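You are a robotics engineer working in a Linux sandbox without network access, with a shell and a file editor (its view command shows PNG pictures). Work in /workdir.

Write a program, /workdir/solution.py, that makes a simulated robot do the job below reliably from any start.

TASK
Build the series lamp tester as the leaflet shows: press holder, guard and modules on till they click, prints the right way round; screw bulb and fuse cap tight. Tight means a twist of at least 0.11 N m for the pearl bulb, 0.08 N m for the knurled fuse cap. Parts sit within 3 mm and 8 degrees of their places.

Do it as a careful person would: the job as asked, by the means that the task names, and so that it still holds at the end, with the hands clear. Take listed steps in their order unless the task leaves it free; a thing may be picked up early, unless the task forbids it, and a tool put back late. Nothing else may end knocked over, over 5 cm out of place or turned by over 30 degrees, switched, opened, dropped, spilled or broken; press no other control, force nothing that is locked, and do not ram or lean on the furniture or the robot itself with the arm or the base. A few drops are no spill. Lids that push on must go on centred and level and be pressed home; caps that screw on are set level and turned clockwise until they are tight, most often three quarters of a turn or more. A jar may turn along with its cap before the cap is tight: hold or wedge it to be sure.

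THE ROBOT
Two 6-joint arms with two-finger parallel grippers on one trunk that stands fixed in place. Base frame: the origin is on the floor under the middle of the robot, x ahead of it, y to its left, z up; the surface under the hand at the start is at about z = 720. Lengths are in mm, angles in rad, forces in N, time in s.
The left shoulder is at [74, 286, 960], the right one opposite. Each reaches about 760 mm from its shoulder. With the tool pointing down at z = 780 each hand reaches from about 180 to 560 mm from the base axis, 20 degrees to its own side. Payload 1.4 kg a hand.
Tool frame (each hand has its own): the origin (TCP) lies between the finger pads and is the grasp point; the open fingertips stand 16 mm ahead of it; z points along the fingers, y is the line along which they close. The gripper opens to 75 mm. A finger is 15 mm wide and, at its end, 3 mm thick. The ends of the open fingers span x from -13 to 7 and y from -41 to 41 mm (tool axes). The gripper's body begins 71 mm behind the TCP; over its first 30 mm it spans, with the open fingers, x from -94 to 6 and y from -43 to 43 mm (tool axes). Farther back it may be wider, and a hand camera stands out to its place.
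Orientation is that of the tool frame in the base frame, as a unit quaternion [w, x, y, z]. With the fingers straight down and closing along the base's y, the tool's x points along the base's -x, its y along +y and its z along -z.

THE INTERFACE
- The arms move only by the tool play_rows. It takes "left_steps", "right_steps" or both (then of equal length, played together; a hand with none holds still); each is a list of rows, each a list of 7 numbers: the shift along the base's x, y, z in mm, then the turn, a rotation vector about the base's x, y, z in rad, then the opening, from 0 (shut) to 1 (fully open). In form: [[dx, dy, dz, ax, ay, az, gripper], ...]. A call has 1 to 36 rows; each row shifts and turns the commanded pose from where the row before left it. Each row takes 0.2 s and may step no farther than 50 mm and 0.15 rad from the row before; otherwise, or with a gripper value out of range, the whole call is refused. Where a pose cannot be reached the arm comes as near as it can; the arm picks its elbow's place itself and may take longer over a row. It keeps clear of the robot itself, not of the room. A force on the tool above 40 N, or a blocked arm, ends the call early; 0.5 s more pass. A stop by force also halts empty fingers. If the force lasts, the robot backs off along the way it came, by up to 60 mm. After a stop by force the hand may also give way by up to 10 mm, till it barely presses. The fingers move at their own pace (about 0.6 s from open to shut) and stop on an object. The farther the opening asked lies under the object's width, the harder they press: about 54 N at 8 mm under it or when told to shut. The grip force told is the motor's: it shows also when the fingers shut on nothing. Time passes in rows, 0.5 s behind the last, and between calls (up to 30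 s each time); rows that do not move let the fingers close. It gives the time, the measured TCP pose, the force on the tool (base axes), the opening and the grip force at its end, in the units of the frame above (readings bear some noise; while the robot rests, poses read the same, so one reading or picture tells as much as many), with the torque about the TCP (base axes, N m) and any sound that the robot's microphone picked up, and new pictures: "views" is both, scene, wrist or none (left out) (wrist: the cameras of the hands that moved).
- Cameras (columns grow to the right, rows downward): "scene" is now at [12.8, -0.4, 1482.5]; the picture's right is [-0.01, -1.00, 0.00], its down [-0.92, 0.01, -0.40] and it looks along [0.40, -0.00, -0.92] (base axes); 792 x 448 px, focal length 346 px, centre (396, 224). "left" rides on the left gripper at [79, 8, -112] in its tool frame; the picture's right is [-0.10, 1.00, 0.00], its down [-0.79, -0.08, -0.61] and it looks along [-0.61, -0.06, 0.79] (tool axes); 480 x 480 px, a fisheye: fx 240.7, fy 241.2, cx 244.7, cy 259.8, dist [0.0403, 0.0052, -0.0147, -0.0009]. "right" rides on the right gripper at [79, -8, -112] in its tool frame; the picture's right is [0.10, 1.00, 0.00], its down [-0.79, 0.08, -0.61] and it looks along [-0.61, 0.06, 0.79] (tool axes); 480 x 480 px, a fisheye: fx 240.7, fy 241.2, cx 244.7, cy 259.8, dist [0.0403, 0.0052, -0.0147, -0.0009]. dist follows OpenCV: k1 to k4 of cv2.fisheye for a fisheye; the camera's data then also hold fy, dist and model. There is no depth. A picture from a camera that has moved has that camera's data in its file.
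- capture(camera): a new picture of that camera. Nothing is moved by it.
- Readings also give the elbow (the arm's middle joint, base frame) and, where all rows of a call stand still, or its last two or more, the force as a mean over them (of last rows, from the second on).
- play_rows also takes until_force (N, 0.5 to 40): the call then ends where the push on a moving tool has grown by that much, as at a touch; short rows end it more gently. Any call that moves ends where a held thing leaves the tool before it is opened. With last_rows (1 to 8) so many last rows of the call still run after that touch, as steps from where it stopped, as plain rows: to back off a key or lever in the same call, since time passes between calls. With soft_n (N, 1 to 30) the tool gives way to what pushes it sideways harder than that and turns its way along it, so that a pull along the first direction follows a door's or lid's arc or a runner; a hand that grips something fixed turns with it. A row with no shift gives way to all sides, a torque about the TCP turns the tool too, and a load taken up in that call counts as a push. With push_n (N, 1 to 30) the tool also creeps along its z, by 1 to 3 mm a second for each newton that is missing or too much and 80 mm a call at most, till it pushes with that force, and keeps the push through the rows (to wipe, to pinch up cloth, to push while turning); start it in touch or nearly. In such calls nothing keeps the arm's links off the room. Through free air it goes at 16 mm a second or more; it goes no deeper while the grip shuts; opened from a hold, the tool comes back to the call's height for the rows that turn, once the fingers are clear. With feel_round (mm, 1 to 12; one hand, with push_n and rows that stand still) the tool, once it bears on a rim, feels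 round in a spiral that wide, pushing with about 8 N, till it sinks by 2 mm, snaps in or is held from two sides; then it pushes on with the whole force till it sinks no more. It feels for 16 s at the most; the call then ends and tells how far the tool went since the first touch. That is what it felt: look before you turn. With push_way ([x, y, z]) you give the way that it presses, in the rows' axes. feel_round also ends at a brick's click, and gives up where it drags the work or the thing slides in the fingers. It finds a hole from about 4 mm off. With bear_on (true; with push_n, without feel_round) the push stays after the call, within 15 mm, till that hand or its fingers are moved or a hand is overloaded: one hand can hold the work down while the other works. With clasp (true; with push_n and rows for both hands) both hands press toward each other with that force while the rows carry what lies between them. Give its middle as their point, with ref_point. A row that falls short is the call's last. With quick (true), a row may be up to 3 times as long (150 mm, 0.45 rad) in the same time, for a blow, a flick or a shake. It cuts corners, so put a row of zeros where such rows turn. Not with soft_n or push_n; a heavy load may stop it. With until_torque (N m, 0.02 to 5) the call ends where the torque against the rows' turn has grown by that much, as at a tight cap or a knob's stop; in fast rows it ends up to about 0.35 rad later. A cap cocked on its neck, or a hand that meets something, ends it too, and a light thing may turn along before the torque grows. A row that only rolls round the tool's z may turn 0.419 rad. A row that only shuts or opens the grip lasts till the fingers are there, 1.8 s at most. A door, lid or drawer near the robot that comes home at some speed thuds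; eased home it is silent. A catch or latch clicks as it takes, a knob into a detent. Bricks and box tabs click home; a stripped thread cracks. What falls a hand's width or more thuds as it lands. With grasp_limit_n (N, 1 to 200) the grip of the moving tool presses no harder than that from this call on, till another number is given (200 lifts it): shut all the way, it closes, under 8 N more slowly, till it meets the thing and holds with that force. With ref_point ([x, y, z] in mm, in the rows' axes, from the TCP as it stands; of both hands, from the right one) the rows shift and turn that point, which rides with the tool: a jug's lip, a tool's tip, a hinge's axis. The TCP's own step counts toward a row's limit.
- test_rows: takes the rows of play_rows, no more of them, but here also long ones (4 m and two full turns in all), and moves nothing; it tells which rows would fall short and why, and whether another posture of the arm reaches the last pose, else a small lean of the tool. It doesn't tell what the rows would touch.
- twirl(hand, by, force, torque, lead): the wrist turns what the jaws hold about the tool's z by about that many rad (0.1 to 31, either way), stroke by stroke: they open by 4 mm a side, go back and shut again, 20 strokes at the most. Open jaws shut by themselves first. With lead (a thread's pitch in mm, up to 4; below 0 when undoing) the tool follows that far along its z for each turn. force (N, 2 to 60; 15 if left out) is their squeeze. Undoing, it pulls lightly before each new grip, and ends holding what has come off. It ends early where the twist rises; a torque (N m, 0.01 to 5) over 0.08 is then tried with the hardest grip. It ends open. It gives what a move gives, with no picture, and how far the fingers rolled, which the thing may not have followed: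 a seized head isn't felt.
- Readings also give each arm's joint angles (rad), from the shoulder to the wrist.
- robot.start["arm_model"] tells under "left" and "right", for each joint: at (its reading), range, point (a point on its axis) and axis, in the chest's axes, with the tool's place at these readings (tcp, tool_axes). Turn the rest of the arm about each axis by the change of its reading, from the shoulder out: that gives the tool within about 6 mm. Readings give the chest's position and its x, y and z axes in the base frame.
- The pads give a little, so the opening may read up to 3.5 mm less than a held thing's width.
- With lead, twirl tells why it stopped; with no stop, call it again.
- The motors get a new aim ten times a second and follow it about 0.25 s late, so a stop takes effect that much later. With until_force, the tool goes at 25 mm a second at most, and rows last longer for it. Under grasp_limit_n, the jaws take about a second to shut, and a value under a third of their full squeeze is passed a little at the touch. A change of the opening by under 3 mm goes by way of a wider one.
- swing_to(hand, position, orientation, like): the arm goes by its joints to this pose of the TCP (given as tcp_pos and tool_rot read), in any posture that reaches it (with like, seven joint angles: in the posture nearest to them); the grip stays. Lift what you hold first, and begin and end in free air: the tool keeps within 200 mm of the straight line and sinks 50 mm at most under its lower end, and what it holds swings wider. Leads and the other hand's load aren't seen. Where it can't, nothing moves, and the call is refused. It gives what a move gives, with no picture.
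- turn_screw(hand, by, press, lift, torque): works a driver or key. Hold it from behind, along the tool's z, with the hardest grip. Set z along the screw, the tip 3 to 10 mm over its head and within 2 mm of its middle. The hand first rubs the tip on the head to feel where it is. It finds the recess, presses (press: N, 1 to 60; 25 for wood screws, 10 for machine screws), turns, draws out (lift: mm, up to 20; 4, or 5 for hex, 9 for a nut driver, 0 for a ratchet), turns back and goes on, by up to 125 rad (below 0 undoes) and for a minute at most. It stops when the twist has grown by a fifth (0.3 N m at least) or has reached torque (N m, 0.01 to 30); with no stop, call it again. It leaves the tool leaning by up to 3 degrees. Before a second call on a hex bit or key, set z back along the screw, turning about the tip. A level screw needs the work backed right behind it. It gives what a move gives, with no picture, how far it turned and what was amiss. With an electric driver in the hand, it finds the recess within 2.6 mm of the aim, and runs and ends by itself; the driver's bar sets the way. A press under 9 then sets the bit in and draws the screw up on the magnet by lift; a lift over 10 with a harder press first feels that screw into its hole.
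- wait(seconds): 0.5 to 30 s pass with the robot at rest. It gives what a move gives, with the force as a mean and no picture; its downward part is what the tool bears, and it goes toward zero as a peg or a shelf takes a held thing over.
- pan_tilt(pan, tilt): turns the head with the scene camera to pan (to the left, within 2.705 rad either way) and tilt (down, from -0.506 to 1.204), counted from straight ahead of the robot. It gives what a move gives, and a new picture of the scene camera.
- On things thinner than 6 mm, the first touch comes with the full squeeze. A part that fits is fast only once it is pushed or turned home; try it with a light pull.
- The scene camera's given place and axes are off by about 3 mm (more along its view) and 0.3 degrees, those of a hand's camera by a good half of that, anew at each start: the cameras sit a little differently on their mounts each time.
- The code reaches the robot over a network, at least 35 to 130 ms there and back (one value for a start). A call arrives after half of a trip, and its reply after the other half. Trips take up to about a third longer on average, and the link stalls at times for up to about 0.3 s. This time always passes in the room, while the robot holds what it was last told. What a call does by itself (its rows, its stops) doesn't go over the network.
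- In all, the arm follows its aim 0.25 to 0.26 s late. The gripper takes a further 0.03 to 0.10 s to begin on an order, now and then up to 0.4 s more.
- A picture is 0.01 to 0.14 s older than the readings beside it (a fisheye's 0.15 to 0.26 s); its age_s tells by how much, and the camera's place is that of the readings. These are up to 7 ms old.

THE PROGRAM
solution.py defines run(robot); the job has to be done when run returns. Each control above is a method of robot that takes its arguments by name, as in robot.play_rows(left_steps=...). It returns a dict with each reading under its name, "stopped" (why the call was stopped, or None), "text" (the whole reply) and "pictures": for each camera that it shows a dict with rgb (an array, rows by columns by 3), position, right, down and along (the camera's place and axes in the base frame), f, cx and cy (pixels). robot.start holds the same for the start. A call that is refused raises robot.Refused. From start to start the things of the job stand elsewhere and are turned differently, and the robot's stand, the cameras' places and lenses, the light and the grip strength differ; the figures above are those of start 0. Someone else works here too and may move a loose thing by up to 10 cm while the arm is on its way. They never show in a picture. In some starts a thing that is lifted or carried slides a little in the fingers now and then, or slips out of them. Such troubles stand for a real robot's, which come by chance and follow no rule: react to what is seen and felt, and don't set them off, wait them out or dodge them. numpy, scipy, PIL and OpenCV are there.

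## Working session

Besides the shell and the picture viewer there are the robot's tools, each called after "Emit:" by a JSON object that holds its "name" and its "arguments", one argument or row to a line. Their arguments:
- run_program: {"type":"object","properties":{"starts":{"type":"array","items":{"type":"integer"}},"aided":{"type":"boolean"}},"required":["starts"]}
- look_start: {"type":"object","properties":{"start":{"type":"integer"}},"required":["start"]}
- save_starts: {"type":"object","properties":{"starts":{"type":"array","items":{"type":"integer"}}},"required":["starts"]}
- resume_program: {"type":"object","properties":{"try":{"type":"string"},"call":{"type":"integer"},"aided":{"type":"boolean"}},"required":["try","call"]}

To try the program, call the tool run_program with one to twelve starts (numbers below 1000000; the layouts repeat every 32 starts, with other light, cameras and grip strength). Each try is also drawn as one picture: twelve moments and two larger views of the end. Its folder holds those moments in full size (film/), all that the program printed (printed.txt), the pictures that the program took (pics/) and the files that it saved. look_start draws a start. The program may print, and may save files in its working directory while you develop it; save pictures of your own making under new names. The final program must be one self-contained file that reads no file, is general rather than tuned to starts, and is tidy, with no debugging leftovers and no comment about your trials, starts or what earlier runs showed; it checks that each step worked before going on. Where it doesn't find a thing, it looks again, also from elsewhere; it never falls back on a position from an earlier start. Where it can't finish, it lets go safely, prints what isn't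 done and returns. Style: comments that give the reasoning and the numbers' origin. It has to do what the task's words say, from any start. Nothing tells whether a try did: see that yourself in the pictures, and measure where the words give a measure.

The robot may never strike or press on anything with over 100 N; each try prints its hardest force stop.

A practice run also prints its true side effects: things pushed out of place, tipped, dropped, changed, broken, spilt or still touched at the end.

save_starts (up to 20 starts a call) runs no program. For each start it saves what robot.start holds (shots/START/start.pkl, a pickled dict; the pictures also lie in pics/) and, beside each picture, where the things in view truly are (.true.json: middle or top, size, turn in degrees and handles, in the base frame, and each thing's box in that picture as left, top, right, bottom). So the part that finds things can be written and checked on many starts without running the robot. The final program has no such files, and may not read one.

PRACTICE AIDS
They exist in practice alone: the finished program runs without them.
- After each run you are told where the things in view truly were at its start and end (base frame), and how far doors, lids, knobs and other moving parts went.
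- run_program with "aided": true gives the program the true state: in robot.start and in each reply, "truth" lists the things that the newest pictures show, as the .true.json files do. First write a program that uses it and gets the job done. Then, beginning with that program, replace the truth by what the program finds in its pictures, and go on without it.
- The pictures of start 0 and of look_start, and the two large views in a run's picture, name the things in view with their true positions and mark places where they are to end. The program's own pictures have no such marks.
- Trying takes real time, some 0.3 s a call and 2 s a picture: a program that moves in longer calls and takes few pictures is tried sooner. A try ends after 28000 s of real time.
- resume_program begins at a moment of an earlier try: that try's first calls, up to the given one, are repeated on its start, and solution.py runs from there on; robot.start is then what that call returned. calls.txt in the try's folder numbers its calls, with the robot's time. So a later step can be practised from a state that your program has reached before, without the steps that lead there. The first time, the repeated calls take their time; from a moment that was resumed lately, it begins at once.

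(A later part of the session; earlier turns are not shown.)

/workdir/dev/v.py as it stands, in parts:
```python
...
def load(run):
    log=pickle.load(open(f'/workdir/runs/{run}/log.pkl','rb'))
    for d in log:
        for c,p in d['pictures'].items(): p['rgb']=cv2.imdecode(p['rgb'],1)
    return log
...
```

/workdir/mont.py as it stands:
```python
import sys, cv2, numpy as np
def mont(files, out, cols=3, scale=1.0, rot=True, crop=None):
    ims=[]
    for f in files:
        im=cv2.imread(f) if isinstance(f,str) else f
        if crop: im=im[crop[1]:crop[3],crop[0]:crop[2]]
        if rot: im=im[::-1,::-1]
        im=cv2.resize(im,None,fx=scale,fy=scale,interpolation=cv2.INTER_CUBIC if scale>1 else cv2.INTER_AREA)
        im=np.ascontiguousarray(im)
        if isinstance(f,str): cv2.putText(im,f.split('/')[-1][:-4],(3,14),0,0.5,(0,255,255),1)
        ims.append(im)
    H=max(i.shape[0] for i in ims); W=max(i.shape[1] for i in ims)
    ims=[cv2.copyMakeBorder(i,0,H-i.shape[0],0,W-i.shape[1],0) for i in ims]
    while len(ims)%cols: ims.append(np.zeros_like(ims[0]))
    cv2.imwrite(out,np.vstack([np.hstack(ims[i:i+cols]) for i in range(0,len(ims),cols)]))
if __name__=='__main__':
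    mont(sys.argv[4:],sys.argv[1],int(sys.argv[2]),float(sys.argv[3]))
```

Emit:
{"name": "run_program", "arguments": {
  "starts": [0,7,8,9,10,11,13,14,16,24,25,27],
  "aided": true
}}

```text
start 0: the program ran to its end; ended at 28 s after 12 calls; force stops 0; side effects: none; picture: runs/013_start0/film.png
truly, at the start (base frame, mm): voltmeter middle [668.0, -50.0, 737.0], turned 41.0 degrees; switch module middle [572.0, -214.0, 754.0], turned -93.0 degrees; outlet module middle [478.0, -294.0, 751.0], turned -93.0 degrees; knurled fuse cap middle [437.0, -143.0, 731.0], turned 81.0 degrees; lamp holder middle [423.0, 413.0, 773.0], turned -97.0 degrees; pearl bulb middle [459.0, 196.0, 757.0], turned -4.0 degrees; bulb guard middle [508.0, 363.0, 794.0], turned -97.0 degrees; tester case middle [515.0, 0.0, 750.0], turned -90.0 degrees
truly, at the end (base frame, mm): beige fuse middle [469.0, -203.0, 739.0], turned -93.0 degrees; voltmeter middle [668.0, -50.0, 737.0], turned 41.0 degrees; switch module middle [572.0, -214.0, 754.0], turned -93.0 degrees; outlet module middle [478.0, -294.0, 751.0], turned -93.0 degrees; knurled fuse cap middle [437.0, -143.0, 731.0], turned 81.0 degrees; lamp holder middle [423.0, 413.0, 773.0], turned -97.0 degrees; pearl bulb middle [459.0, 196.0, 757.0], turned -4.0 degrees; bulb guard middle [508.0, 363.0, 794.0], turned -97.0 degrees; lamp parts pad middle [463.0, 368.0, 732.0], turned -97.0 degrees; module pad middle [525.0, -256.0, 728.0], turned -93.0 degrees

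start 7: the program ran to its end; ended at 27 s after 12 calls; force stops 0; side effects: none; picture: runs/013_start7/film.png
truly, at the start (base frame, mm): beige fuse middle [462.0, -200.0, 739.0], turned -90.0 degrees; voltmeter middle [402.0, -128.0, 737.0], turned 109.0 degrees; switch module middle [565.0, -205.0, 754.0], turned -90.0 degrees; outlet module middle [475.0, -290.0, 751.0], turned -90.0 degrees; knurled fuse cap middle [379.0, -203.0, 731.0], turned 167.0 degrees; lamp holder middle [486.0, 435.0, 773.0], turned -76.0 degrees; pearl bulb middle [598.0, 177.0, 757.0], turned -56.0 degrees; bulb guard middle [582.0, 418.0, 794.0], turned -76.0 degrees; module pad middle [520.0, -250.0, 728.0], turned -90.0 degrees; lamp parts pad middle [539.0, 407.0, 732.0], turned -76.0 degrees; tester case middle [515.0, 0.0, 750.0], turned -90.0 degrees
truly, at the end (base frame, mm): beige fuse middle [462.0, -200.0, 739.0], turned -90.0 degrees; voltmeter middle [402.0, -128.0, 737.0], turned 109.0 degrees; switch module middle [565.0, -205.0, 754.0], turned -90.0 degrees; outlet module middle [475.0, -290.0, 751.0], turned -90.0 degrees; knurled fuse cap middle [379.0, -203.0, 731.0], turned 167.0 degrees; lamp holder middle [486.0, 435.0, 773.0], turned -76.0 degrees; pearl bulb middle [598.0, 177.0, 757.0], turned -56.0 degrees; bulb guard middle [582.0, 418.0, 794.0], turned -76.0 degrees; lamp parts pad middle [539.0, 407.0, 732.0], turned -76.0 degrees; module pad middle [520.0, -250.0, 728.0], turned -90.0 degrees

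start 8: the program ran to its end; ended at 27 s after 12 calls; force stops 0; side effects: none; picture: runs/013_start8/film.png
truly, at the start (base frame, mm): beige fuse middle [389.0, -323.0, 739.0], turned -89.0 degrees; voltmeter middle [331.0, -242.0, 737.0], turned 177.0 degrees; switch module middle [492.0, -326.0, 754.0], turned -89.0 degrees; outlet module middle [404.0, -413.0, 751.0], turned -89.0 degrees; knurled fuse cap middle [597.0, -237.0, 731.0], turned 70.0 degrees; lamp holder middle [368.0, 286.0, 773.0], turned -123.0 degrees; pearl bulb middle [609.0, 58.0, 757.0], turned 90.0 degrees; bulb guard middle [421.0, 203.0, 794.0], turned -123.0 degrees; lamp parts pad middle [383.0, 228.0, 732.0], turned -123.0 degrees; tester case middle [465.0, -150.0, 750.0], turned -90.0 degrees; module pad middle [448.0, -372.0, 728.0], turned -89.0 degrees
truly, at the end (base frame, mm): beige fuse middle [389.0, -323.0, 739.0], turned -89.0 degrees; voltmeter middle [331.0, -242.0, 737.0], turned 177.0 degrees; switch module middle [492.0, -326.0, 754.0], turned -89.0 degrees; outlet module middle [404.0, -413.0, 751.0], turned -89.0 degrees; knurled fuse cap middle [597.0, -237.0, 731.0], turned 70.0 degrees; lamp holder middle [368.0, 286.0, 773.0], turned -123.0 degrees; pearl bulb middle [609.0, 58.0, 757.0], turned 90.0 degrees; bulb guard middle [421.0, 203.0, 794.0], turned -123.0 degrees; module pad middle [448.0, -372.0, 728.0], turned -89.0 degrees; lamp parts pad middle [383.0, 228.0, 732.0], turned -123.0 degrees; tester case middle [465.0, -150.0, 750.0], turned -90.0 degrees

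start 9: the program ran to its end; ended at 30 s after 12 calls; force stops 0; side effects: none; picture: runs/013_start9/film.png
truly, at the start (base frame, mm): voltmeter middle [659.0, -484.0, 753.0], turned -100.0 degrees; switch module middle [669.0, -404.0, 754.0], turned -100.0 degrees; outlet module middle [565.0, -472.0, 751.0], turned -100.0 degrees; knurled fuse cap middle [465.0, -342.0, 731.0], turned -28.0 degrees; lamp holder middle [464.0, 194.0, 773.0], turned -78.0 degrees; pearl bulb middle [382.0, -142.0, 757.0], turned 79.0 degrees; bulb guard middle [561.0, 174.0, 794.0], turned -78.0 degrees; lamp parts pad middle [517.0, 165.0, 732.0], turned -78.0 degrees; tester case middle [615.0, -200.0, 750.0], turned -90.0 degrees
truly, at the end (base frame, mm): beige fuse middle [568.0, -381.0, 739.0], turned -100.0 degrees; voltmeter middle [659.0, -484.0, 753.0], turned -100.0 degrees; switch module middle [669.0, -404.0, 754.0], turned -100.0 degrees; outlet module middle [565.0, -472.0, 751.0], turned -100.0 degrees; knurled fuse cap middle [465.0, -342.0, 731.0], turned -28.0 degrees; lamp holder middle [464.0, 194.0, 773.0], turned -78.0 degrees; pearl bulb middle [382.0, -142.0, 757.0], turned 79.0 degrees; bulb guard middle [561.0, 174.0, 794.0], turned -78.0 degrees; lamp parts pad middle [517.0, 165.0, 732.0], turned -78.0 degrees; module pad middle [616.0, -440.0, 728.0], turned -100.0 degrees; tester case middle [615.0, -200.0, 750.0], turned -90.0 degrees

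start 10: the program ran to its end; ended at 29 s after 12 calls; force stops 0; side effects: none; picture: runs/013_start10/film.png
truly, at the start (base frame, mm): beige fuse middle [456.0, -209.0, 739.0], turned -88.0 degrees; voltmeter middle [567.0, -291.0, 753.0], turned -88.0 degrees; switch module middle [559.0, -211.0, 754.0], turned -88.0 degrees; outlet module middle [368.0, -263.0, 735.0], turned -44.0 degrees; knurled fuse cap middle [377.0, 24.0, 731.0], turned 35.0 degrees; lamp holder middle [481.0, 339.0, 773.0], turned -82.0 degrees; pearl bulb middle [383.0, 297.0, 757.0], turned -27.0 degrees; bulb guard middle [576.0, 312.0, 794.0], turned -82.0 degrees; tester case middle [515.0, 0.0, 750.0], turned -90.0 degrees; lamp parts pad middle [531.0, 306.0, 732.0], turned -82.0 degrees; module pad middle [516.0, -257.0, 728.0], turned -88.0 degrees
truly, at the end (base frame, mm): beige fuse middle [456.0, -209.0, 739.0], turned -88.0 degrees; voltmeter middle [567.0, -291.0, 753.0], turned -88.0 degrees; switch module middle [559.0, -211.0, 754.0], turned -88.0 degrees; outlet module middle [368.0, -263.0, 735.0], turned -44.0 degrees; knurled fuse cap middle [377.0, 24.0, 731.0], turned 35.0 degrees; lamp holder middle [481.0, 339.0, 773.0], turned -82.0 degrees; pearl bulb middle [383.0, 297.0, 757.0], turned -27.0 degrees; bulb guard middle [576.0, 312.0, 794.0], turned -82.0 degrees; lamp parts pad middle [531.0, 306.0, 732.0], turned -82.0 degrees; module pad middle [516.0, -257.0, 728.0], turned -88.0 degrees

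start 11: the program ran to its end; ended at 28 s after 12 calls; force stops 0; side effects: none; picture: runs/013_start11/film.png
truly, at the start (base frame, mm): voltmeter middle [414.0, -238.0, 737.0], turned 18.0 degrees; outlet module middle [510.0, -270.0, 751.0], turned -90.0 degrees; knurled fuse cap middle [458.0, 55.0, 731.0], turned -134.0 degrees; lamp holder middle [531.0, 386.0, 773.0], turned -91.0 degrees; pearl bulb middle [424.0, 352.0, 757.0], turned -167.0 degrees; bulb guard middle [621.0, 345.0, 794.0], turned -91.0 degrees; tester case middle [565.0, 0.0, 750.0], turned -90.0 degrees; lamp parts pad middle [576.0, 345.0, 732.0], turned -91.0 degrees
truly, at the end (base frame, mm): beige fuse middle [497.0, -180.0, 739.0], turned -90.0 degrees; voltmeter middle [414.0, -238.0, 737.0], turned 18.0 degrees; switch module middle [600.0, -184.0, 754.0], turned -90.0 degrees; outlet module middle [510.0, -270.0, 751.0], turned -90.0 degrees; knurled fuse cap middle [458.0, 55.0, 731.0], turned -134.0 degrees; lamp holder middle [531.0, 386.0, 773.0], turned -91.0 degrees; pearl bulb middle [424.0, 352.0, 757.0], turned -167.0 degrees; bulb guard middle [621.0, 345.0, 794.0], turned -91.0 degrees; lamp parts pad middle [576.0, 345.0, 732.0], turned -91.0 degrees; module pad middle [555.0, -230.0, 728.0], turned -90.0 degrees

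start 13: the program ran to its end; ended at 28 s after 12 calls; force stops 0; side effects: none; picture: runs/013_start13/film.png
truly, at the start (base frame, mm): voltmeter middle [643.0, -130.0, 737.0], turned 93.0 degrees; switch module middle [573.0, -291.0, 754.0], turned -96.0 degrees; outlet module middle [475.0, -367.0, 751.0], turned -96.0 degrees; knurled fuse cap middle [378.0, -248.0, 731.0], turned -19.0 degrees; lamp holder middle [477.0, 253.0, 773.0], turned -73.0 degrees; pearl bulb middle [645.0, -47.0, 757.0], turned -175.0 degrees; bulb guard middle [574.0, 242.0, 794.0], turned -73.0 degrees; lamp parts pad middle [531.0, 228.0, 732.0], turned -73.0 degrees; module pad middle [524.0, -331.0, 728.0], turned -96.0 degrees
truly, at the end (base frame, mm): beige fuse middle [471.0, -276.0, 739.0], turned -96.0 degrees; voltmeter middle [643.0, -130.0, 737.0], turned 93.0 degrees; switch module middle [573.0, -291.0, 754.0], turned -96.0 degrees; outlet module middle [475.0, -367.0, 751.0], turned -96.0 degrees; knurled fuse cap middle [378.0, -248.0, 731.0], turned -19.0 degrees; lamp holder middle [477.0, 253.0, 773.0], turned -73.0 degrees; pearl bulb middle [645.0, -47.0, 757.0], turned -175.0 degrees; bulb guard middle [574.0, 242.0, 794.0], turned -73.0 degrees; module pad middle [524.0, -331.0, 728.0], turned -96.0 degrees; lamp parts pad middle [531.0, 228.0, 732.0], turned -73.0 degrees; tester case middle [515.0, -100.0, 750.0], turned -90.0 degrees

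start 14: the program ran to its end; ended at 27 s after 12 calls; force stops 0; side effects: none; picture: runs/013_start14/film.png
truly, at the start (base frame, mm): beige fuse middle [385.0, -183.0, 739.0], turned -93.0 degrees; voltmeter middle [327.0, -81.0, 737.0], turned 69.0 degrees; switch module middle [487.0, -193.0, 754.0], turned -93.0 degrees; outlet module middle [393.0, -273.0, 751.0], turned -93.0 degrees; knurled fuse cap middle [578.0, 36.0, 731.0], turned 86.0 degrees; lamp holder middle [324.0, 439.0, 773.0], turned -94.0 degrees; pearl bulb middle [340.0, 210.0, 757.0], turned 160.0 degrees; bulb guard middle [411.0, 393.0, 794.0], turned -94.0 degrees; lamp parts pad middle [366.0, 396.0, 732.0], turned -94.0 degrees; module pad middle [440.0, -236.0, 728.0], turned -93.0 degrees; tester case middle [465.0, 0.0, 750.0], turned -90.0 degrees
truly, at the end (base frame, mm): beige fuse middle [385.0, -183.0, 739.0], turned -93.0 degrees; voltmeter middle [327.0, -81.0, 737.0], turned 69.0 degrees; switch module middle [487.0, -193.0, 754.0], turned -93.0 degrees; outlet module middle [393.0, -273.0, 751.0], turned -93.0 degrees; knurled fuse cap middle [578.0, 36.0, 731.0], turned 86.0 degrees; lamp holder middle [324.0, 439.0, 773.0], turned -94.0 degrees; pearl bulb middle [340.0, 210.0, 757.0], turned 160.0 degrees; bulb guard middle [411.0, 393.0, 794.0], turned -94.0 degrees; lamp parts pad middle [366.0, 396.0, 732.0], turned -94.0 degrees; module pad middle [440.0, -236.0, 728.0], turned -93.0 degrees

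start 16: the program ran to its end; ended at 27 s after 12 calls; force stops 0; side effects: none; picture: runs/013_start16/film.png
truly, at the start (base frame, mm): beige fuse middle [400.0, -309.0, 739.0], turned -90.0 degrees; voltmeter middle [508.0, -394.0, 753.0], turned -90.0 degrees; switch module middle [503.0, -314.0, 754.0], turned -90.0 degrees; outlet module middle [318.0, -323.0, 735.0], turned -35.0 degrees; knurled fuse cap middle [586.0, -130.0, 731.0], turned 109.0 degrees; lamp holder middle [407.0, 353.0, 773.0], turned -98.0 degrees; pearl bulb middle [608.0, 84.0, 757.0], turned 116.0 degrees; bulb guard middle [491.0, 301.0, 794.0], turned -98.0 degrees; lamp parts pad middle [446.0, 307.0, 732.0], turned -98.0 degrees; module pad middle [458.0, -359.0, 728.0], turned -90.0 degrees; tester case middle [465.0, -100.0, 750.0], turned -90.0 degrees
truly, at the end (base frame, mm): beige fuse middle [400.0, -309.0, 739.0], turned -90.0 degrees; voltmeter middle [508.0, -394.0, 753.0], turned -90.0 degrees; switch module middle [503.0, -314.0, 754.0], turned -90.0 degrees; outlet module middle [318.0, -323.0, 735.0], turned -35.0 degrees; knurled fuse cap middle [586.0, -130.0, 731.0], turned 109.0 degrees; lamp holder middle [407.0, 353.0, 773.0], turned -98.0 degrees; pearl bulb middle [608.0, 84.0, 757.0], turned 116.0 degrees; bulb guard middle [491.0, 301.0, 794.0], turned -98.0 degrees; module pad middle [458.0, -359.0, 728.0], turned -90.0 degrees; lamp parts pad middle [446.0, 307.0, 732.0], turned -98.0 degrees; tester case middle [465.0, -100.0, 750.0], turned -90.0 degrees

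start 24: the program ran to its end; ended at 28 s after 12 calls; force stops 0; side effects: none; picture: runs/013_start24/film.png
truly, at the start (base frame, mm): voltmeter middle [329.0, -108.0, 737.0], turned 54.0 degrees; switch module middle [517.0, -185.0, 754.0], turned -92.0 degrees; outlet module middle [318.0, -248.0, 735.0], turned 2.0 degrees; knurled fuse cap middle [348.0, -38.0, 731.0], turned -37.0 degrees; lamp holder middle [366.0, 414.0, 773.0], turned -76.0 degrees; pearl bulb middle [256.0, 192.0, 757.0], turned -115.0 degrees; bulb guard middle [463.0, 397.0, 794.0], turned -76.0 degrees; tester case middle [465.0, 0.0, 750.0], turned -90.0 degrees; module pad middle [470.0, -228.0, 728.0], turned -92.0 degrees; lamp parts pad middle [419.0, 386.0, 732.0], turned -76.0 degrees; lamp tester leaflet middle [710.0, 92.0, 853.0], turned -97.0 degrees
truly, at the end (base frame, mm): beige fuse middle [414.0, -175.0, 739.0], turned -92.0 degrees; voltmeter middle [329.0, -108.0, 737.0], turned 54.0 degrees; switch module middle [517.0, -185.0, 754.0], turned -92.0 degrees; outlet module middle [318.0, -248.0, 735.0], turned 2.0 degrees; knurled fuse cap middle [348.0, -38.0, 731.0], turned -37.0 degrees; lamp holder middle [366.0, 414.0, 773.0], turned -76.0 degrees; pearl bulb middle [256.0, 192.0, 757.0], turned -115.0 degrees; bulb guard middle [463.0, 397.0, 794.0], turned -76.0 degrees; lamp parts pad middle [419.0, 386.0, 732.0], turned -76.0 degrees; module pad middle [470.0, -228.0, 728.0], turned -92.0 degrees

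start 25: the program ran to its end; ended at 29 s after 12 calls; force stops 0; side effects: none; picture: runs/013_start25/film.png
truly, at the start (base frame, mm): voltmeter middle [335.0, -171.0, 737.0], turned -155.0 degrees; switch module middle [521.0, -256.0, 754.0], turned -87.0 degrees; outlet module middle [435.0, -344.0, 751.0], turned -87.0 degrees; knurled fuse cap middle [465.0, -268.0, 747.0], turned -87.0 degrees; lamp holder middle [346.0, 268.0, 773.0], turned -92.0 degrees; pearl bulb middle [580.0, 131.0, 757.0], turned 51.0 degrees; bulb guard middle [435.0, 226.0, 794.0], turned -92.0 degrees; module pad middle [478.0, -302.0, 728.0], turned -87.0 degrees; tester case middle [465.0, -50.0, 750.0], turned -90.0 degrees; lamp parts pad middle [390.0, 227.0, 732.0], turned -92.0 degrees
truly, at the end (base frame, mm): beige fuse middle [418.0, -255.0, 739.0], turned -87.0 degrees; voltmeter middle [335.0, -171.0, 737.0], turned -155.0 degrees; switch module middle [521.0, -256.0, 754.0], turned -87.0 degrees; outlet module middle [435.0, -344.0, 751.0], turned -87.0 degrees; knurled fuse cap middle [465.0, -268.0, 747.0], turned -87.0 degrees; lamp holder middle [346.0, 268.0, 773.0], turned -92.0 degrees; pearl bulb middle [580.0, 131.0, 757.0], turned 51.0 degrees; bulb guard middle [435.0, 226.0, 794.0], turned -92.0 degrees; lamp parts pad middle [390.0, 227.0, 732.0], turned -92.0 degrees; module pad middle [478.0, -302.0, 728.0], turned -87.0 degrees; tester case middle [465.0, -50.0, 750.0], turned -90.0 degrees

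start 27: the program ran to its end; ended at 27 s after 12 calls; force stops 0; side effects: none; picture: runs/013_start27/film.png
truly, at the start (base frame, mm): beige fuse middle [464.0, -280.0, 739.0], turned -96.0 degrees; voltmeter middle [367.0, -241.0, 737.0], turned 5.0 degrees; switch module middle [566.0, -296.0, 754.0], turned -96.0 degrees; outlet module middle [467.0, -371.0, 751.0], turned -96.0 degrees; knurled fuse cap middle [664.0, -136.0, 731.0], turned 113.0 degrees; lamp holder middle [411.0, 315.0, 773.0], turned -106.0 degrees; pearl bulb middle [645.0, -11.0, 757.0], turned 63.0 degrees; bulb guard middle [486.0, 251.0, 794.0], turned -106.0 degrees; lamp parts pad middle [443.0, 264.0, 732.0], turned -106.0 degrees; module pad middle [516.0, -336.0, 728.0], turned -96.0 degrees
truly, at the end (base frame, mm): beige fuse middle [464.0, -280.0, 739.0], turned -96.0 degrees; voltmeter middle [367.0, -241.0, 737.0], turned 5.0 degrees; switch module middle [566.0, -296.0, 754.0], turned -96.0 degrees; outlet module middle [467.0, -371.0, 751.0], turned -96.0 degrees; knurled fuse cap middle [664.0, -136.0, 731.0], turned 113.0 degrees; lamp holder middle [411.0, 315.0, 773.0], turned -106.0 degrees; pearl bulb middle [645.0, -11.0, 757.0], turned 63.0 degrees; bulb guard middle [486.0, 251.0, 794.0], turned -106.0 degrees; lamp parts pad middle [443.0, 264.0, 732.0], turned -106.0 degrees; module pad middle [516.0, -336.0, 728.0], turned -96.0 degrees; tester case middle [515.0, -100.0, 750.0], turned -90.0 degrees
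```

```bash
cd /workdir/dev
python3 -c "
from v import *
ims=[]
for s in (0,9,24):
  ims+=[d['pictures'][d['hand']]['rgb'][...,::-1] for d in load(f'013_start{s}') if d['tag']=='survey']
mont(ims,'/workdir/v/a.png',8,.5)
log=load('013_start24'); print({t['name']:t['size'] for d in log for t in d.get('truth') or []})
"
```

```text
{'voltmeter': [50.0, 36.0, 34.0], 'switch module': [26.0, 32.0, 35.0], 'outlet module': [50.0, 29.0, 31.0], 'knurled fuse cap': [22.0, 22.0, 22.0], 'lamp holder': [58.0, 58.0, 58.0], 'pearl bulb': [44.0, 44.0, 74.0], 'bulb guard': [56.0, 53.0, 101.0], 'lamp parts pad': [164.0, 184.0, 24.0], 'module pad': [164.0, 184.0, 16.0], 'tester case': [230.0, 130.0, 60.0], 'beige fuse': [6.0, 6.0, 32.0], 'lamp tester leaflet': [420.0, 193.0, 265.0]}
```

View /workdir/v/a.png

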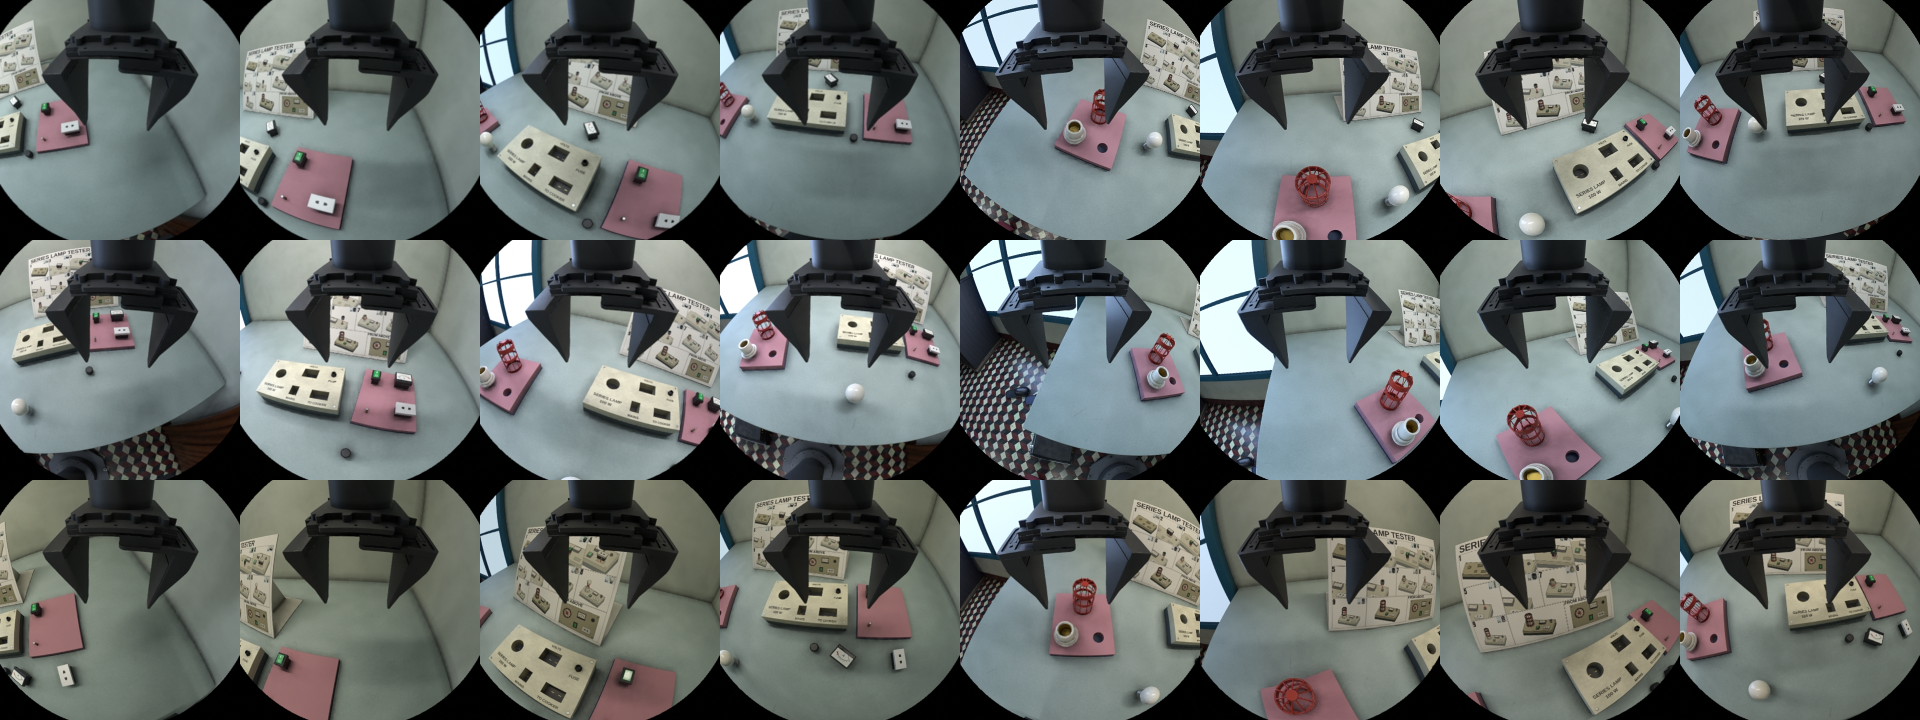

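```bash
cd /workdir; ls dev; wc -l dev/*.py; ls runs
```

```text
__pycache__
a1.py
a10.py
a11.py
a12.py
a13.py
a14.py
a2.py
a3.py
a4.py
a5.py
a6.py
a7.py
a8.py
a9.py
bot.py
cal1.pkl
core.py
exp.py
exp2.py
k.py
parts.py
see.py
v.py
   17 dev/a1.py
   21 dev/a10.py
   50 dev/a11.py
   21 dev/a12.py
   20 dev/a13.py
   13 dev/a14.py
   11 dev/a2.py
   21 dev/a3.py
   19 dev/a4.py
   57 dev/a5.py
   27 dev/a6.py
   19 dev/a7.py
   49 dev/a8.py
   11 dev/a9.py
   31 dev/bot.py
  110 dev/core.py
   43 dev/exp.py
   84 dev/exp2.py
   51 dev/k.py
   30 dev/parts.py
  134 dev/see.py
   33 dev/v.py
  872 total
003_start1
004_start1
005_start1
006_start1
006_start12
006_start2
006_start6
007_start1
007_start12
008_start1
008_start12
009_start1
010_start1
010_start2
010_start3
010_start5
011_start1
011_start2
011_start3
011_start5
012_start1
012_start2
012_start23
012_start3
013_start0
013_start10
013_start11
013_start13
013_start14
013_start16
013_start24
013_start25
013_start27
013_start7
013_start8
013_start9
```

```bash
cd /workdir; cat dev/k.py dev/see.py
```

```text
import numpy as np, cv2
from scipy.spatial.transform import Rotation as Ro
DOWN=np.diag([-1.,1,-1])
def rot(v): return cv2.Rodrigues(np.asarray(v,float))[0]
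def rotvec(R): return Ro.from_matrix(R).as_rotvec()
def Rx(a): return rot([a,0,0])
def Ry(a): return rot([0,a,0])
def Rz(a): return rot([0,0,a])
def pose(p,R=None):
    T=np.eye(4); T[:3,3]=p
    if R is not None: T[:3,:3]=R
    return T
def inv(T): return pose(-T[:3,:3].T@T[:3,3],T[:3,:3].T)
def quat(q): return Ro.from_quat([q[1],q[2],q[3],q[0]]).as_matrix()
BASE={'left':np.array([60.,300,960]),'right':np.array([60.,-300,960])}
# joints: q=0 is upper arm upright, forearm level, tool down
AX=np.array([[0,0,1.],[0,1,0],[0,1,0],[0,1,0],[1,0,0],[0,0,1]])
LINK=np.array([[20,0,0.],[0,0,264],[245,0,60],[0,0,-74],[0,0,0],[-44,0,-166.3]])
def fk(h,q,full=False):
    p=BASE[h].copy();R=np.eye(3);P=[];A=[]
    for i in range(6):
        P.append(p);A.append(R@AX[i])
        R=R@rot(AX[i]*q[i]); p=p+R@LINK[i]
    T=pose(p,R@DOWN)
    return (T,np.array(P),np.array(A)) if full else T
def jac(h,q):
    T,P,A=fk(h,q,True)
    return np.vstack([np.cross(A,T[:3,3]-P).T,A.T])
def ik(h,T):
    R=T[:3,:3]@DOWN
    W=T[:3,3]-R@LINK[5]-BASE[h]
    q0=np.arctan2(W[1],W[0])
    M=Rz(-q0)@R
    pit=np.arctan2(M[0,2],M[2,2]); q4=np.arcsin(np.clip(-M[1,2],-1,1)); q5=np.arctan2(M[1,0],M[1,1])
    r=np.hypot(W[0],W[1])-20+74*np.sin(pit); z=W[2]+74*np.cos(pit)
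    L1=264;L2=np.hypot(245,60);d=np.hypot(r,z)
    if d>L1+L2: return None
    e=np.arctan2(z,r)
    e1=e+np.arccos((L1*L1+d*d-L2*L2)/(2*L1*d)); e2=e-np.arccos((L2*L2+d*d-L1*L1)/(2*L2*d))
    q1=np.pi/2-e1; q2=np.arctan2(60,245)-e2-q1
    return np.array([q0,q1,q2,pit-q1-q2,q4,q5])
def q_read(h,r):
    a=np.array(r[h+'_joint angles']); s=-1 if h=='left' else 1
    return np.array([s*a[0],a[1],a[3]-np.pi/2,a[4]-np.pi/2,-s*(a[5]-np.pi/2),-s*a[6]])
def T_read(h,r): return pose(r[h+'_tcp_pos'],quat(r[h+'_tool_rot']))
if __name__=='__main__':
    import pickle
    for s in (0,1,9):
        d=pickle.load(open(f'/workdir/shots/{s}/start.pkl','rb'))
        for h in BASE:
            print(q_read(h,d).round(3),ik(h,T_read(h,d)).round(3),fk(h,q_read(h,d))[:3,3].round(1),d[h+'_tcp_pos'])
from k import *
DARK=np.array([-1,-1,-1.])/3; LIGHT=-DARK; ANY=np.zeros(3)
RED=np.array([1,-.6,-.4]); GREEN=np.array([-.5,1,-.2])
def unit(v): return v/(np.linalg.norm(v,axis=-1,keepdims=True)+1e-12)
def carry(T,P): return np.asarray(P,float)@T[:3,:3].T+T[:3,3]
def mount(h):
    s=1 if h=='left' else -1
    R=np.array([[-.0975*s,-.7871,-.609],[.9952,-.0771*s,-.0597*s],[0,-.612,.7908]])
    u,_,v=np.linalg.svd(R)
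    return pose([79.2,7.7*s,-112.3],u@v)
FINGER=np.array([(7,0,16),(7,3,16),(-4,0,16),(-4,3,16),(8,24,-52),(12,24,-72),(12,0,-72),(-62,0,-72),(-62,20,-72)],float)
class View:
    def __init__(s,pic,C,M,width):
        s.lens=pic; s.C=C; s.M=M; s.width=width
        s.rgb=cv2.GaussianBlur(pic['rgb'].astype(np.float32),(0,0),0.6)
        free=np.zeros(s.rgb.shape[:2],np.uint8)
        cv2.circle(free,(int(pic['cx']),int(pic['cy'])),262,1,-1)
        free[:3]=free[:,:3]=free[:,-3:]=0
        hand=np.zeros_like(free)
        for side in (-1,1):
            px=s.pixels(carry(inv(M),(FINGER+[0,width/2,0])*[1,side,1]))
            cv2.fillConvexPoly(hand,cv2.convexHull(np.round(px).astype(np.int32)),1)
        hand[328:,70:420]=1
        s.free=free&(1-cv2.dilate(hand,np.ones((5,5),np.uint8)))
    def pixels(s,X):
        p=s.lens
        r=np.hypot(X[...,0],X[...,1])+1e-9; th=np.arctan2(r,X[...,2]); k=p['dist']; t2=np.minimum(th*th,2.)
        d=th*(1+t2*(k[0]+t2*(k[1]+t2*(k[2]+t2*k[3]))))/r
        return np.stack([p['cx']+p['f']*d*X[...,0],p['cy']+p['fy']*d*X[...,1]],-1)
    def project(s,P): return s.pixels(carry(inv(s.C),P))
    def at(s,img,px,how=cv2.INTER_LINEAR):
        m=px.reshape(-1,2).astype(np.float32); n=len(m); w=1024
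        m=np.concatenate([m,np.zeros((-n%w or (w if n==0 else 0),2),np.float32)]).reshape(-1,w,2)
        o=cv2.remap(img,m,None,how)
        return o.reshape((-1,)+img.shape[2:])[:n].reshape(px.shape[:-1]+img.shape[2:])
    def sees(s,px): return s.at(s.free,px,cv2.INTER_NEAREST)>0
def outline(size,step):
    "points and outward normals round a rectangle (two sizes) or a circle (one)"
    if len(size)==1:
        n=max(12,int(np.pi*size[0]/step)); a=(np.arange(n)+.5)*2*np.pi/n
        N=np.c_[np.cos(a),np.sin(a),0*a]; return N*size[0]/2,N
    P=[];N=[]
    for i in (0,1):
        n=max(2,int(size[1-i]/step)); t=np.linspace(-1,1,n)*(size[1-i]/2-min(2.0,size[1-i]/4))
        for sg in (-1,1):
            p=np.zeros((n,3));p[:,i]=sg*size[i]/2;p[:,1-i]=t; P.append(p)
            m=np.zeros((n,3));m[:,i]=sg;N.append(m)
    return np.vstack(P),np.vstack(N)
Z=np.array([0,0,1.])
class Shape:
    """solids: (size, (x,y), z0, z1, tone, rims); marks: (size,(x,y,z),tone); balls: (dia,z,tone)"""
    def __init__(s,solids=(),marks=(),balls=(),step=2.0):
        s.solids,s.marks,s.balls,s.step=solids,marks,balls,step
    def inside(s,P,grow=0):
        m=np.zeros(P.shape[:-1],bool)
        for size,c,z0,z1,*_ in s.solids:
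            x,y=P[...,0]-c[0],P[...,1]-c[1]
            f=np.hypot(x,y)<size[0]/2+grow if len(size)==1 else (abs(x)<size[0]/2+grow)&(abs(y)<size[1]/2+grow)
            m|=f&(P[...,2]>z0-grow)&(P[...,2]<z1+grow)
        for d,z,_ in s.balls: m|=np.linalg.norm(P-Z*z,axis=-1)<d/2+grow
        return m
    def edges(s,eye):
        E=[]
        def add(P,T,O,tone,k):
            n=len(P); E.append(np.c_[P,np.broadcast_to(T,(n,3)),np.broadcast_to(O,(n,3)),np.tile(tone,(n,1)),np.full(n,k)])
        for k,(size,c,tone) in enumerate(s.marks):
            P,N=outline(size,s.step); add(P+c,np.cross(Z,N),N,tone,k)
        for k,(size,c,z0,z1,tone,which) in enumerate(s.solids):
            P,N=outline(size,s.step); P=P+[c[0],c[1],0]; Tn=np.cross(Z,N)
            near=np.sum((eye-P)*N,1)>0; k=100+10*k
            if 't' in which:
                m=~near if eye[2]>z1 else near
                add(P[m]+Z*z1,Tn[m],N[m] if eye[2]>z1 else Z,tone,k)
            if 'b' in which: add(P[near]+Z*z0,Tn[near],-Z,tone,k+1)
            if 's' in which:
                zs=np.arange(z0+1.5,z1-1.4,s.step); e=eye[:2]-c
                if len(size)==1:
                    a=np.arctan2(e[1],e[0])+np.array([-1,1])*np.arccos(min(1,size[0]/2/np.hypot(*e)))
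                    C=np.c_[np.cos(a),np.sin(a)]*size[0]/2
                else:
                    C=np.array([(i*size[0]/2,j*size[1]/2) for i in (-1,1) for j in (-1,1) if (i*e[0]>size[0]/2)!=(j*e[1]>size[1]/2)])
                for x,y in C: add(np.c_[0*zs+x+c[0],0*zs+y+c[1],zs],Z,[x,y,0],tone,k+2)
        for d,z,tone in s.balls:
            v=eye-Z*z; L=np.linalg.norm(v); v=v/L; a=unit(np.cross(v,[0,1,0.01])); b=np.cross(v,a)
            _,N=outline((d,),s.step); N=N[:,:1]*a+N[:,1:2]*b; k=d/2/L
            add(Z*z+d/2*(k*v+np.sqrt(1-k*k)*N),np.cross(v,N),N,tone,200)
        E=np.vstack(E)
        ray=E[:,None,:3]+unit(eye-E[:,:3])[:,None]*np.arange(1.5,60,1.5)[:,None]
        return E[~s.inside(ray,-0.05).any(1)]
def lay(view,T,E):
    "pixels, unit normals (outward) of edge points"
    p=view.project(carry(T,E[:,:3])); t=unit(view.project(carry(T,E[:,:3]+.1*E[:,3:6]))-p)
    n=np.c_[-t[:,1],t[:,0]]; o=view.project(carry(T,E[:,:3]+.1*unit(E[:,6:9])))-p
    return p,n*np.where(np.sum(n*o,1)<0,-1,1)[:,None]
def seek(view,p,n,tone,reach):
    s=np.arange(-reach-1.5,reach+1.51,.5); t=np.c_[-n[:,1],n[:,0]]
    px=p[:,None]+n[:,None]*s[:,None]
    I=sum(view.at(view.rgb,px+t[:,None]*k) for k in (-1,0,1))/3
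    G=(I[:,:-4]-I[:,4:]); s=s[2:-2]; free=view.sees(px[:,2:-2])
    known=np.any(tone!=0,1)[:,None]
    g=np.where(known,np.sum(G*tone[:,None],2),np.linalg.norm(G,axis=2)/1.7)
    peak=(g[:,1:-1]>=g[:,:-2])&(g[:,1:-1]>g[:,2:])&free[:,1:-1]
    val=np.where(peak,np.sqrt(np.maximum(g[:,1:-1],0))*np.exp(-.5*(s[1:-1]/reach)**2),0)
    i=val.argmax(1)+1; r=np.arange(len(p)); a,b,c=g[r,i-1],g[r,i],g[r,i+1]
    off=s[i]+.25*(a-c)/np.minimum(a-2*b+c,-1e-6)
    return off,np.where(val.max(1)>0,b,0)
def nudge(T,x,axes=None):
    "shift and turn about the thing's origin, in the given axes (else the base's)"
    A=np.eye(3) if axes is None else axes
    return pose(T[:3,3]+A@x[:3],rot(A@x[3:6])@T[:3,:3])
def fit(view,shape,T0,sigma,reaches=(8,5,3,2,2),axes=None,start=None):
    x=np.zeros(7) if start is None else np.r_[start,0]; sig=np.r_[sigma,.3]; eps=np.r_[[.05]*3,[5e-4]*3]
    for reach in reaches:
        T=nudge(T0,x,axes); E=shape.edges(carry(inv(T),view.C[:3,3]))
        p,n=lay(view,T,E); m=view.sees(p); E,p,n=E[m],p[m],n[m]
        if len(E)<8: return T,dict(score=0,n=0)
        off,g=seek(view,p,n,E[:,9:12],reach)
        J=np.stack([np.sum((view.project(carry(nudge(T0,x[:6]+np.eye(6)[i]*eps[i],axes),E[:,:3]))-p)*n,1)/eps[i] for i in range(6)]+[np.sign(E[:,9:12].sum(1))*(np.ptp(E[:,9:12],axis=1)==0)],1)
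        w0=np.clip(g/10,0,1)*(g>2); d=np.r_[np.zeros(6),0]; off=off-J[:,6]*x[6]
        for c in np.geomspace(reach,max(.6,reach/5),6):
            w=w0/(1+((off-J@d)/c)**2)**2/.7**2
            H=J.T@(J*w[:,None])+np.diag(sig**-2.); d=np.linalg.solve(H,J.T@(w*off)-x/sig**2)
        x=x+d
    res=off-J@d
    good=(abs(res)<1)&(g>3)
    return nudge(T0,x,axes),dict(score=good.mean(),n=len(E),cov=np.linalg.inv(H),res=res,E=E,g=g,p=p,nrm=n,x=x,off=off)
def draw(view,shape,T,info=None,scale=3,r=None):
    E=shape.edges(carry(inv(T),view.C[:3,3])); p,n=lay(view,T,E)
    im=cv2.resize((255*(view.lens['rgb'][...,::-1]/255.)**.7).astype(np.uint8),None,fx=scale,fy=scale,interpolation=cv2.INTER_CUBIC)
    for q,m in zip(p,view.sees(p)): cv2.circle(im,tuple(np.round(((q+.5)*scale-.5)*16).astype(int)),12,(0,255,255) if m else (255,0,0),-1,cv2.LINE_AA,4)
    if r:
        c=np.round((p.min(0)+p.max(0))/2*scale).astype(int); r=int(r*scale)
        im=cv2.copyMakeBorder(im,r,r,r,r,0)[max(0,c[1]):max(0,c[1])+2*r,max(0,c[0]):max(0,c[0])+2*r]
    return im
```

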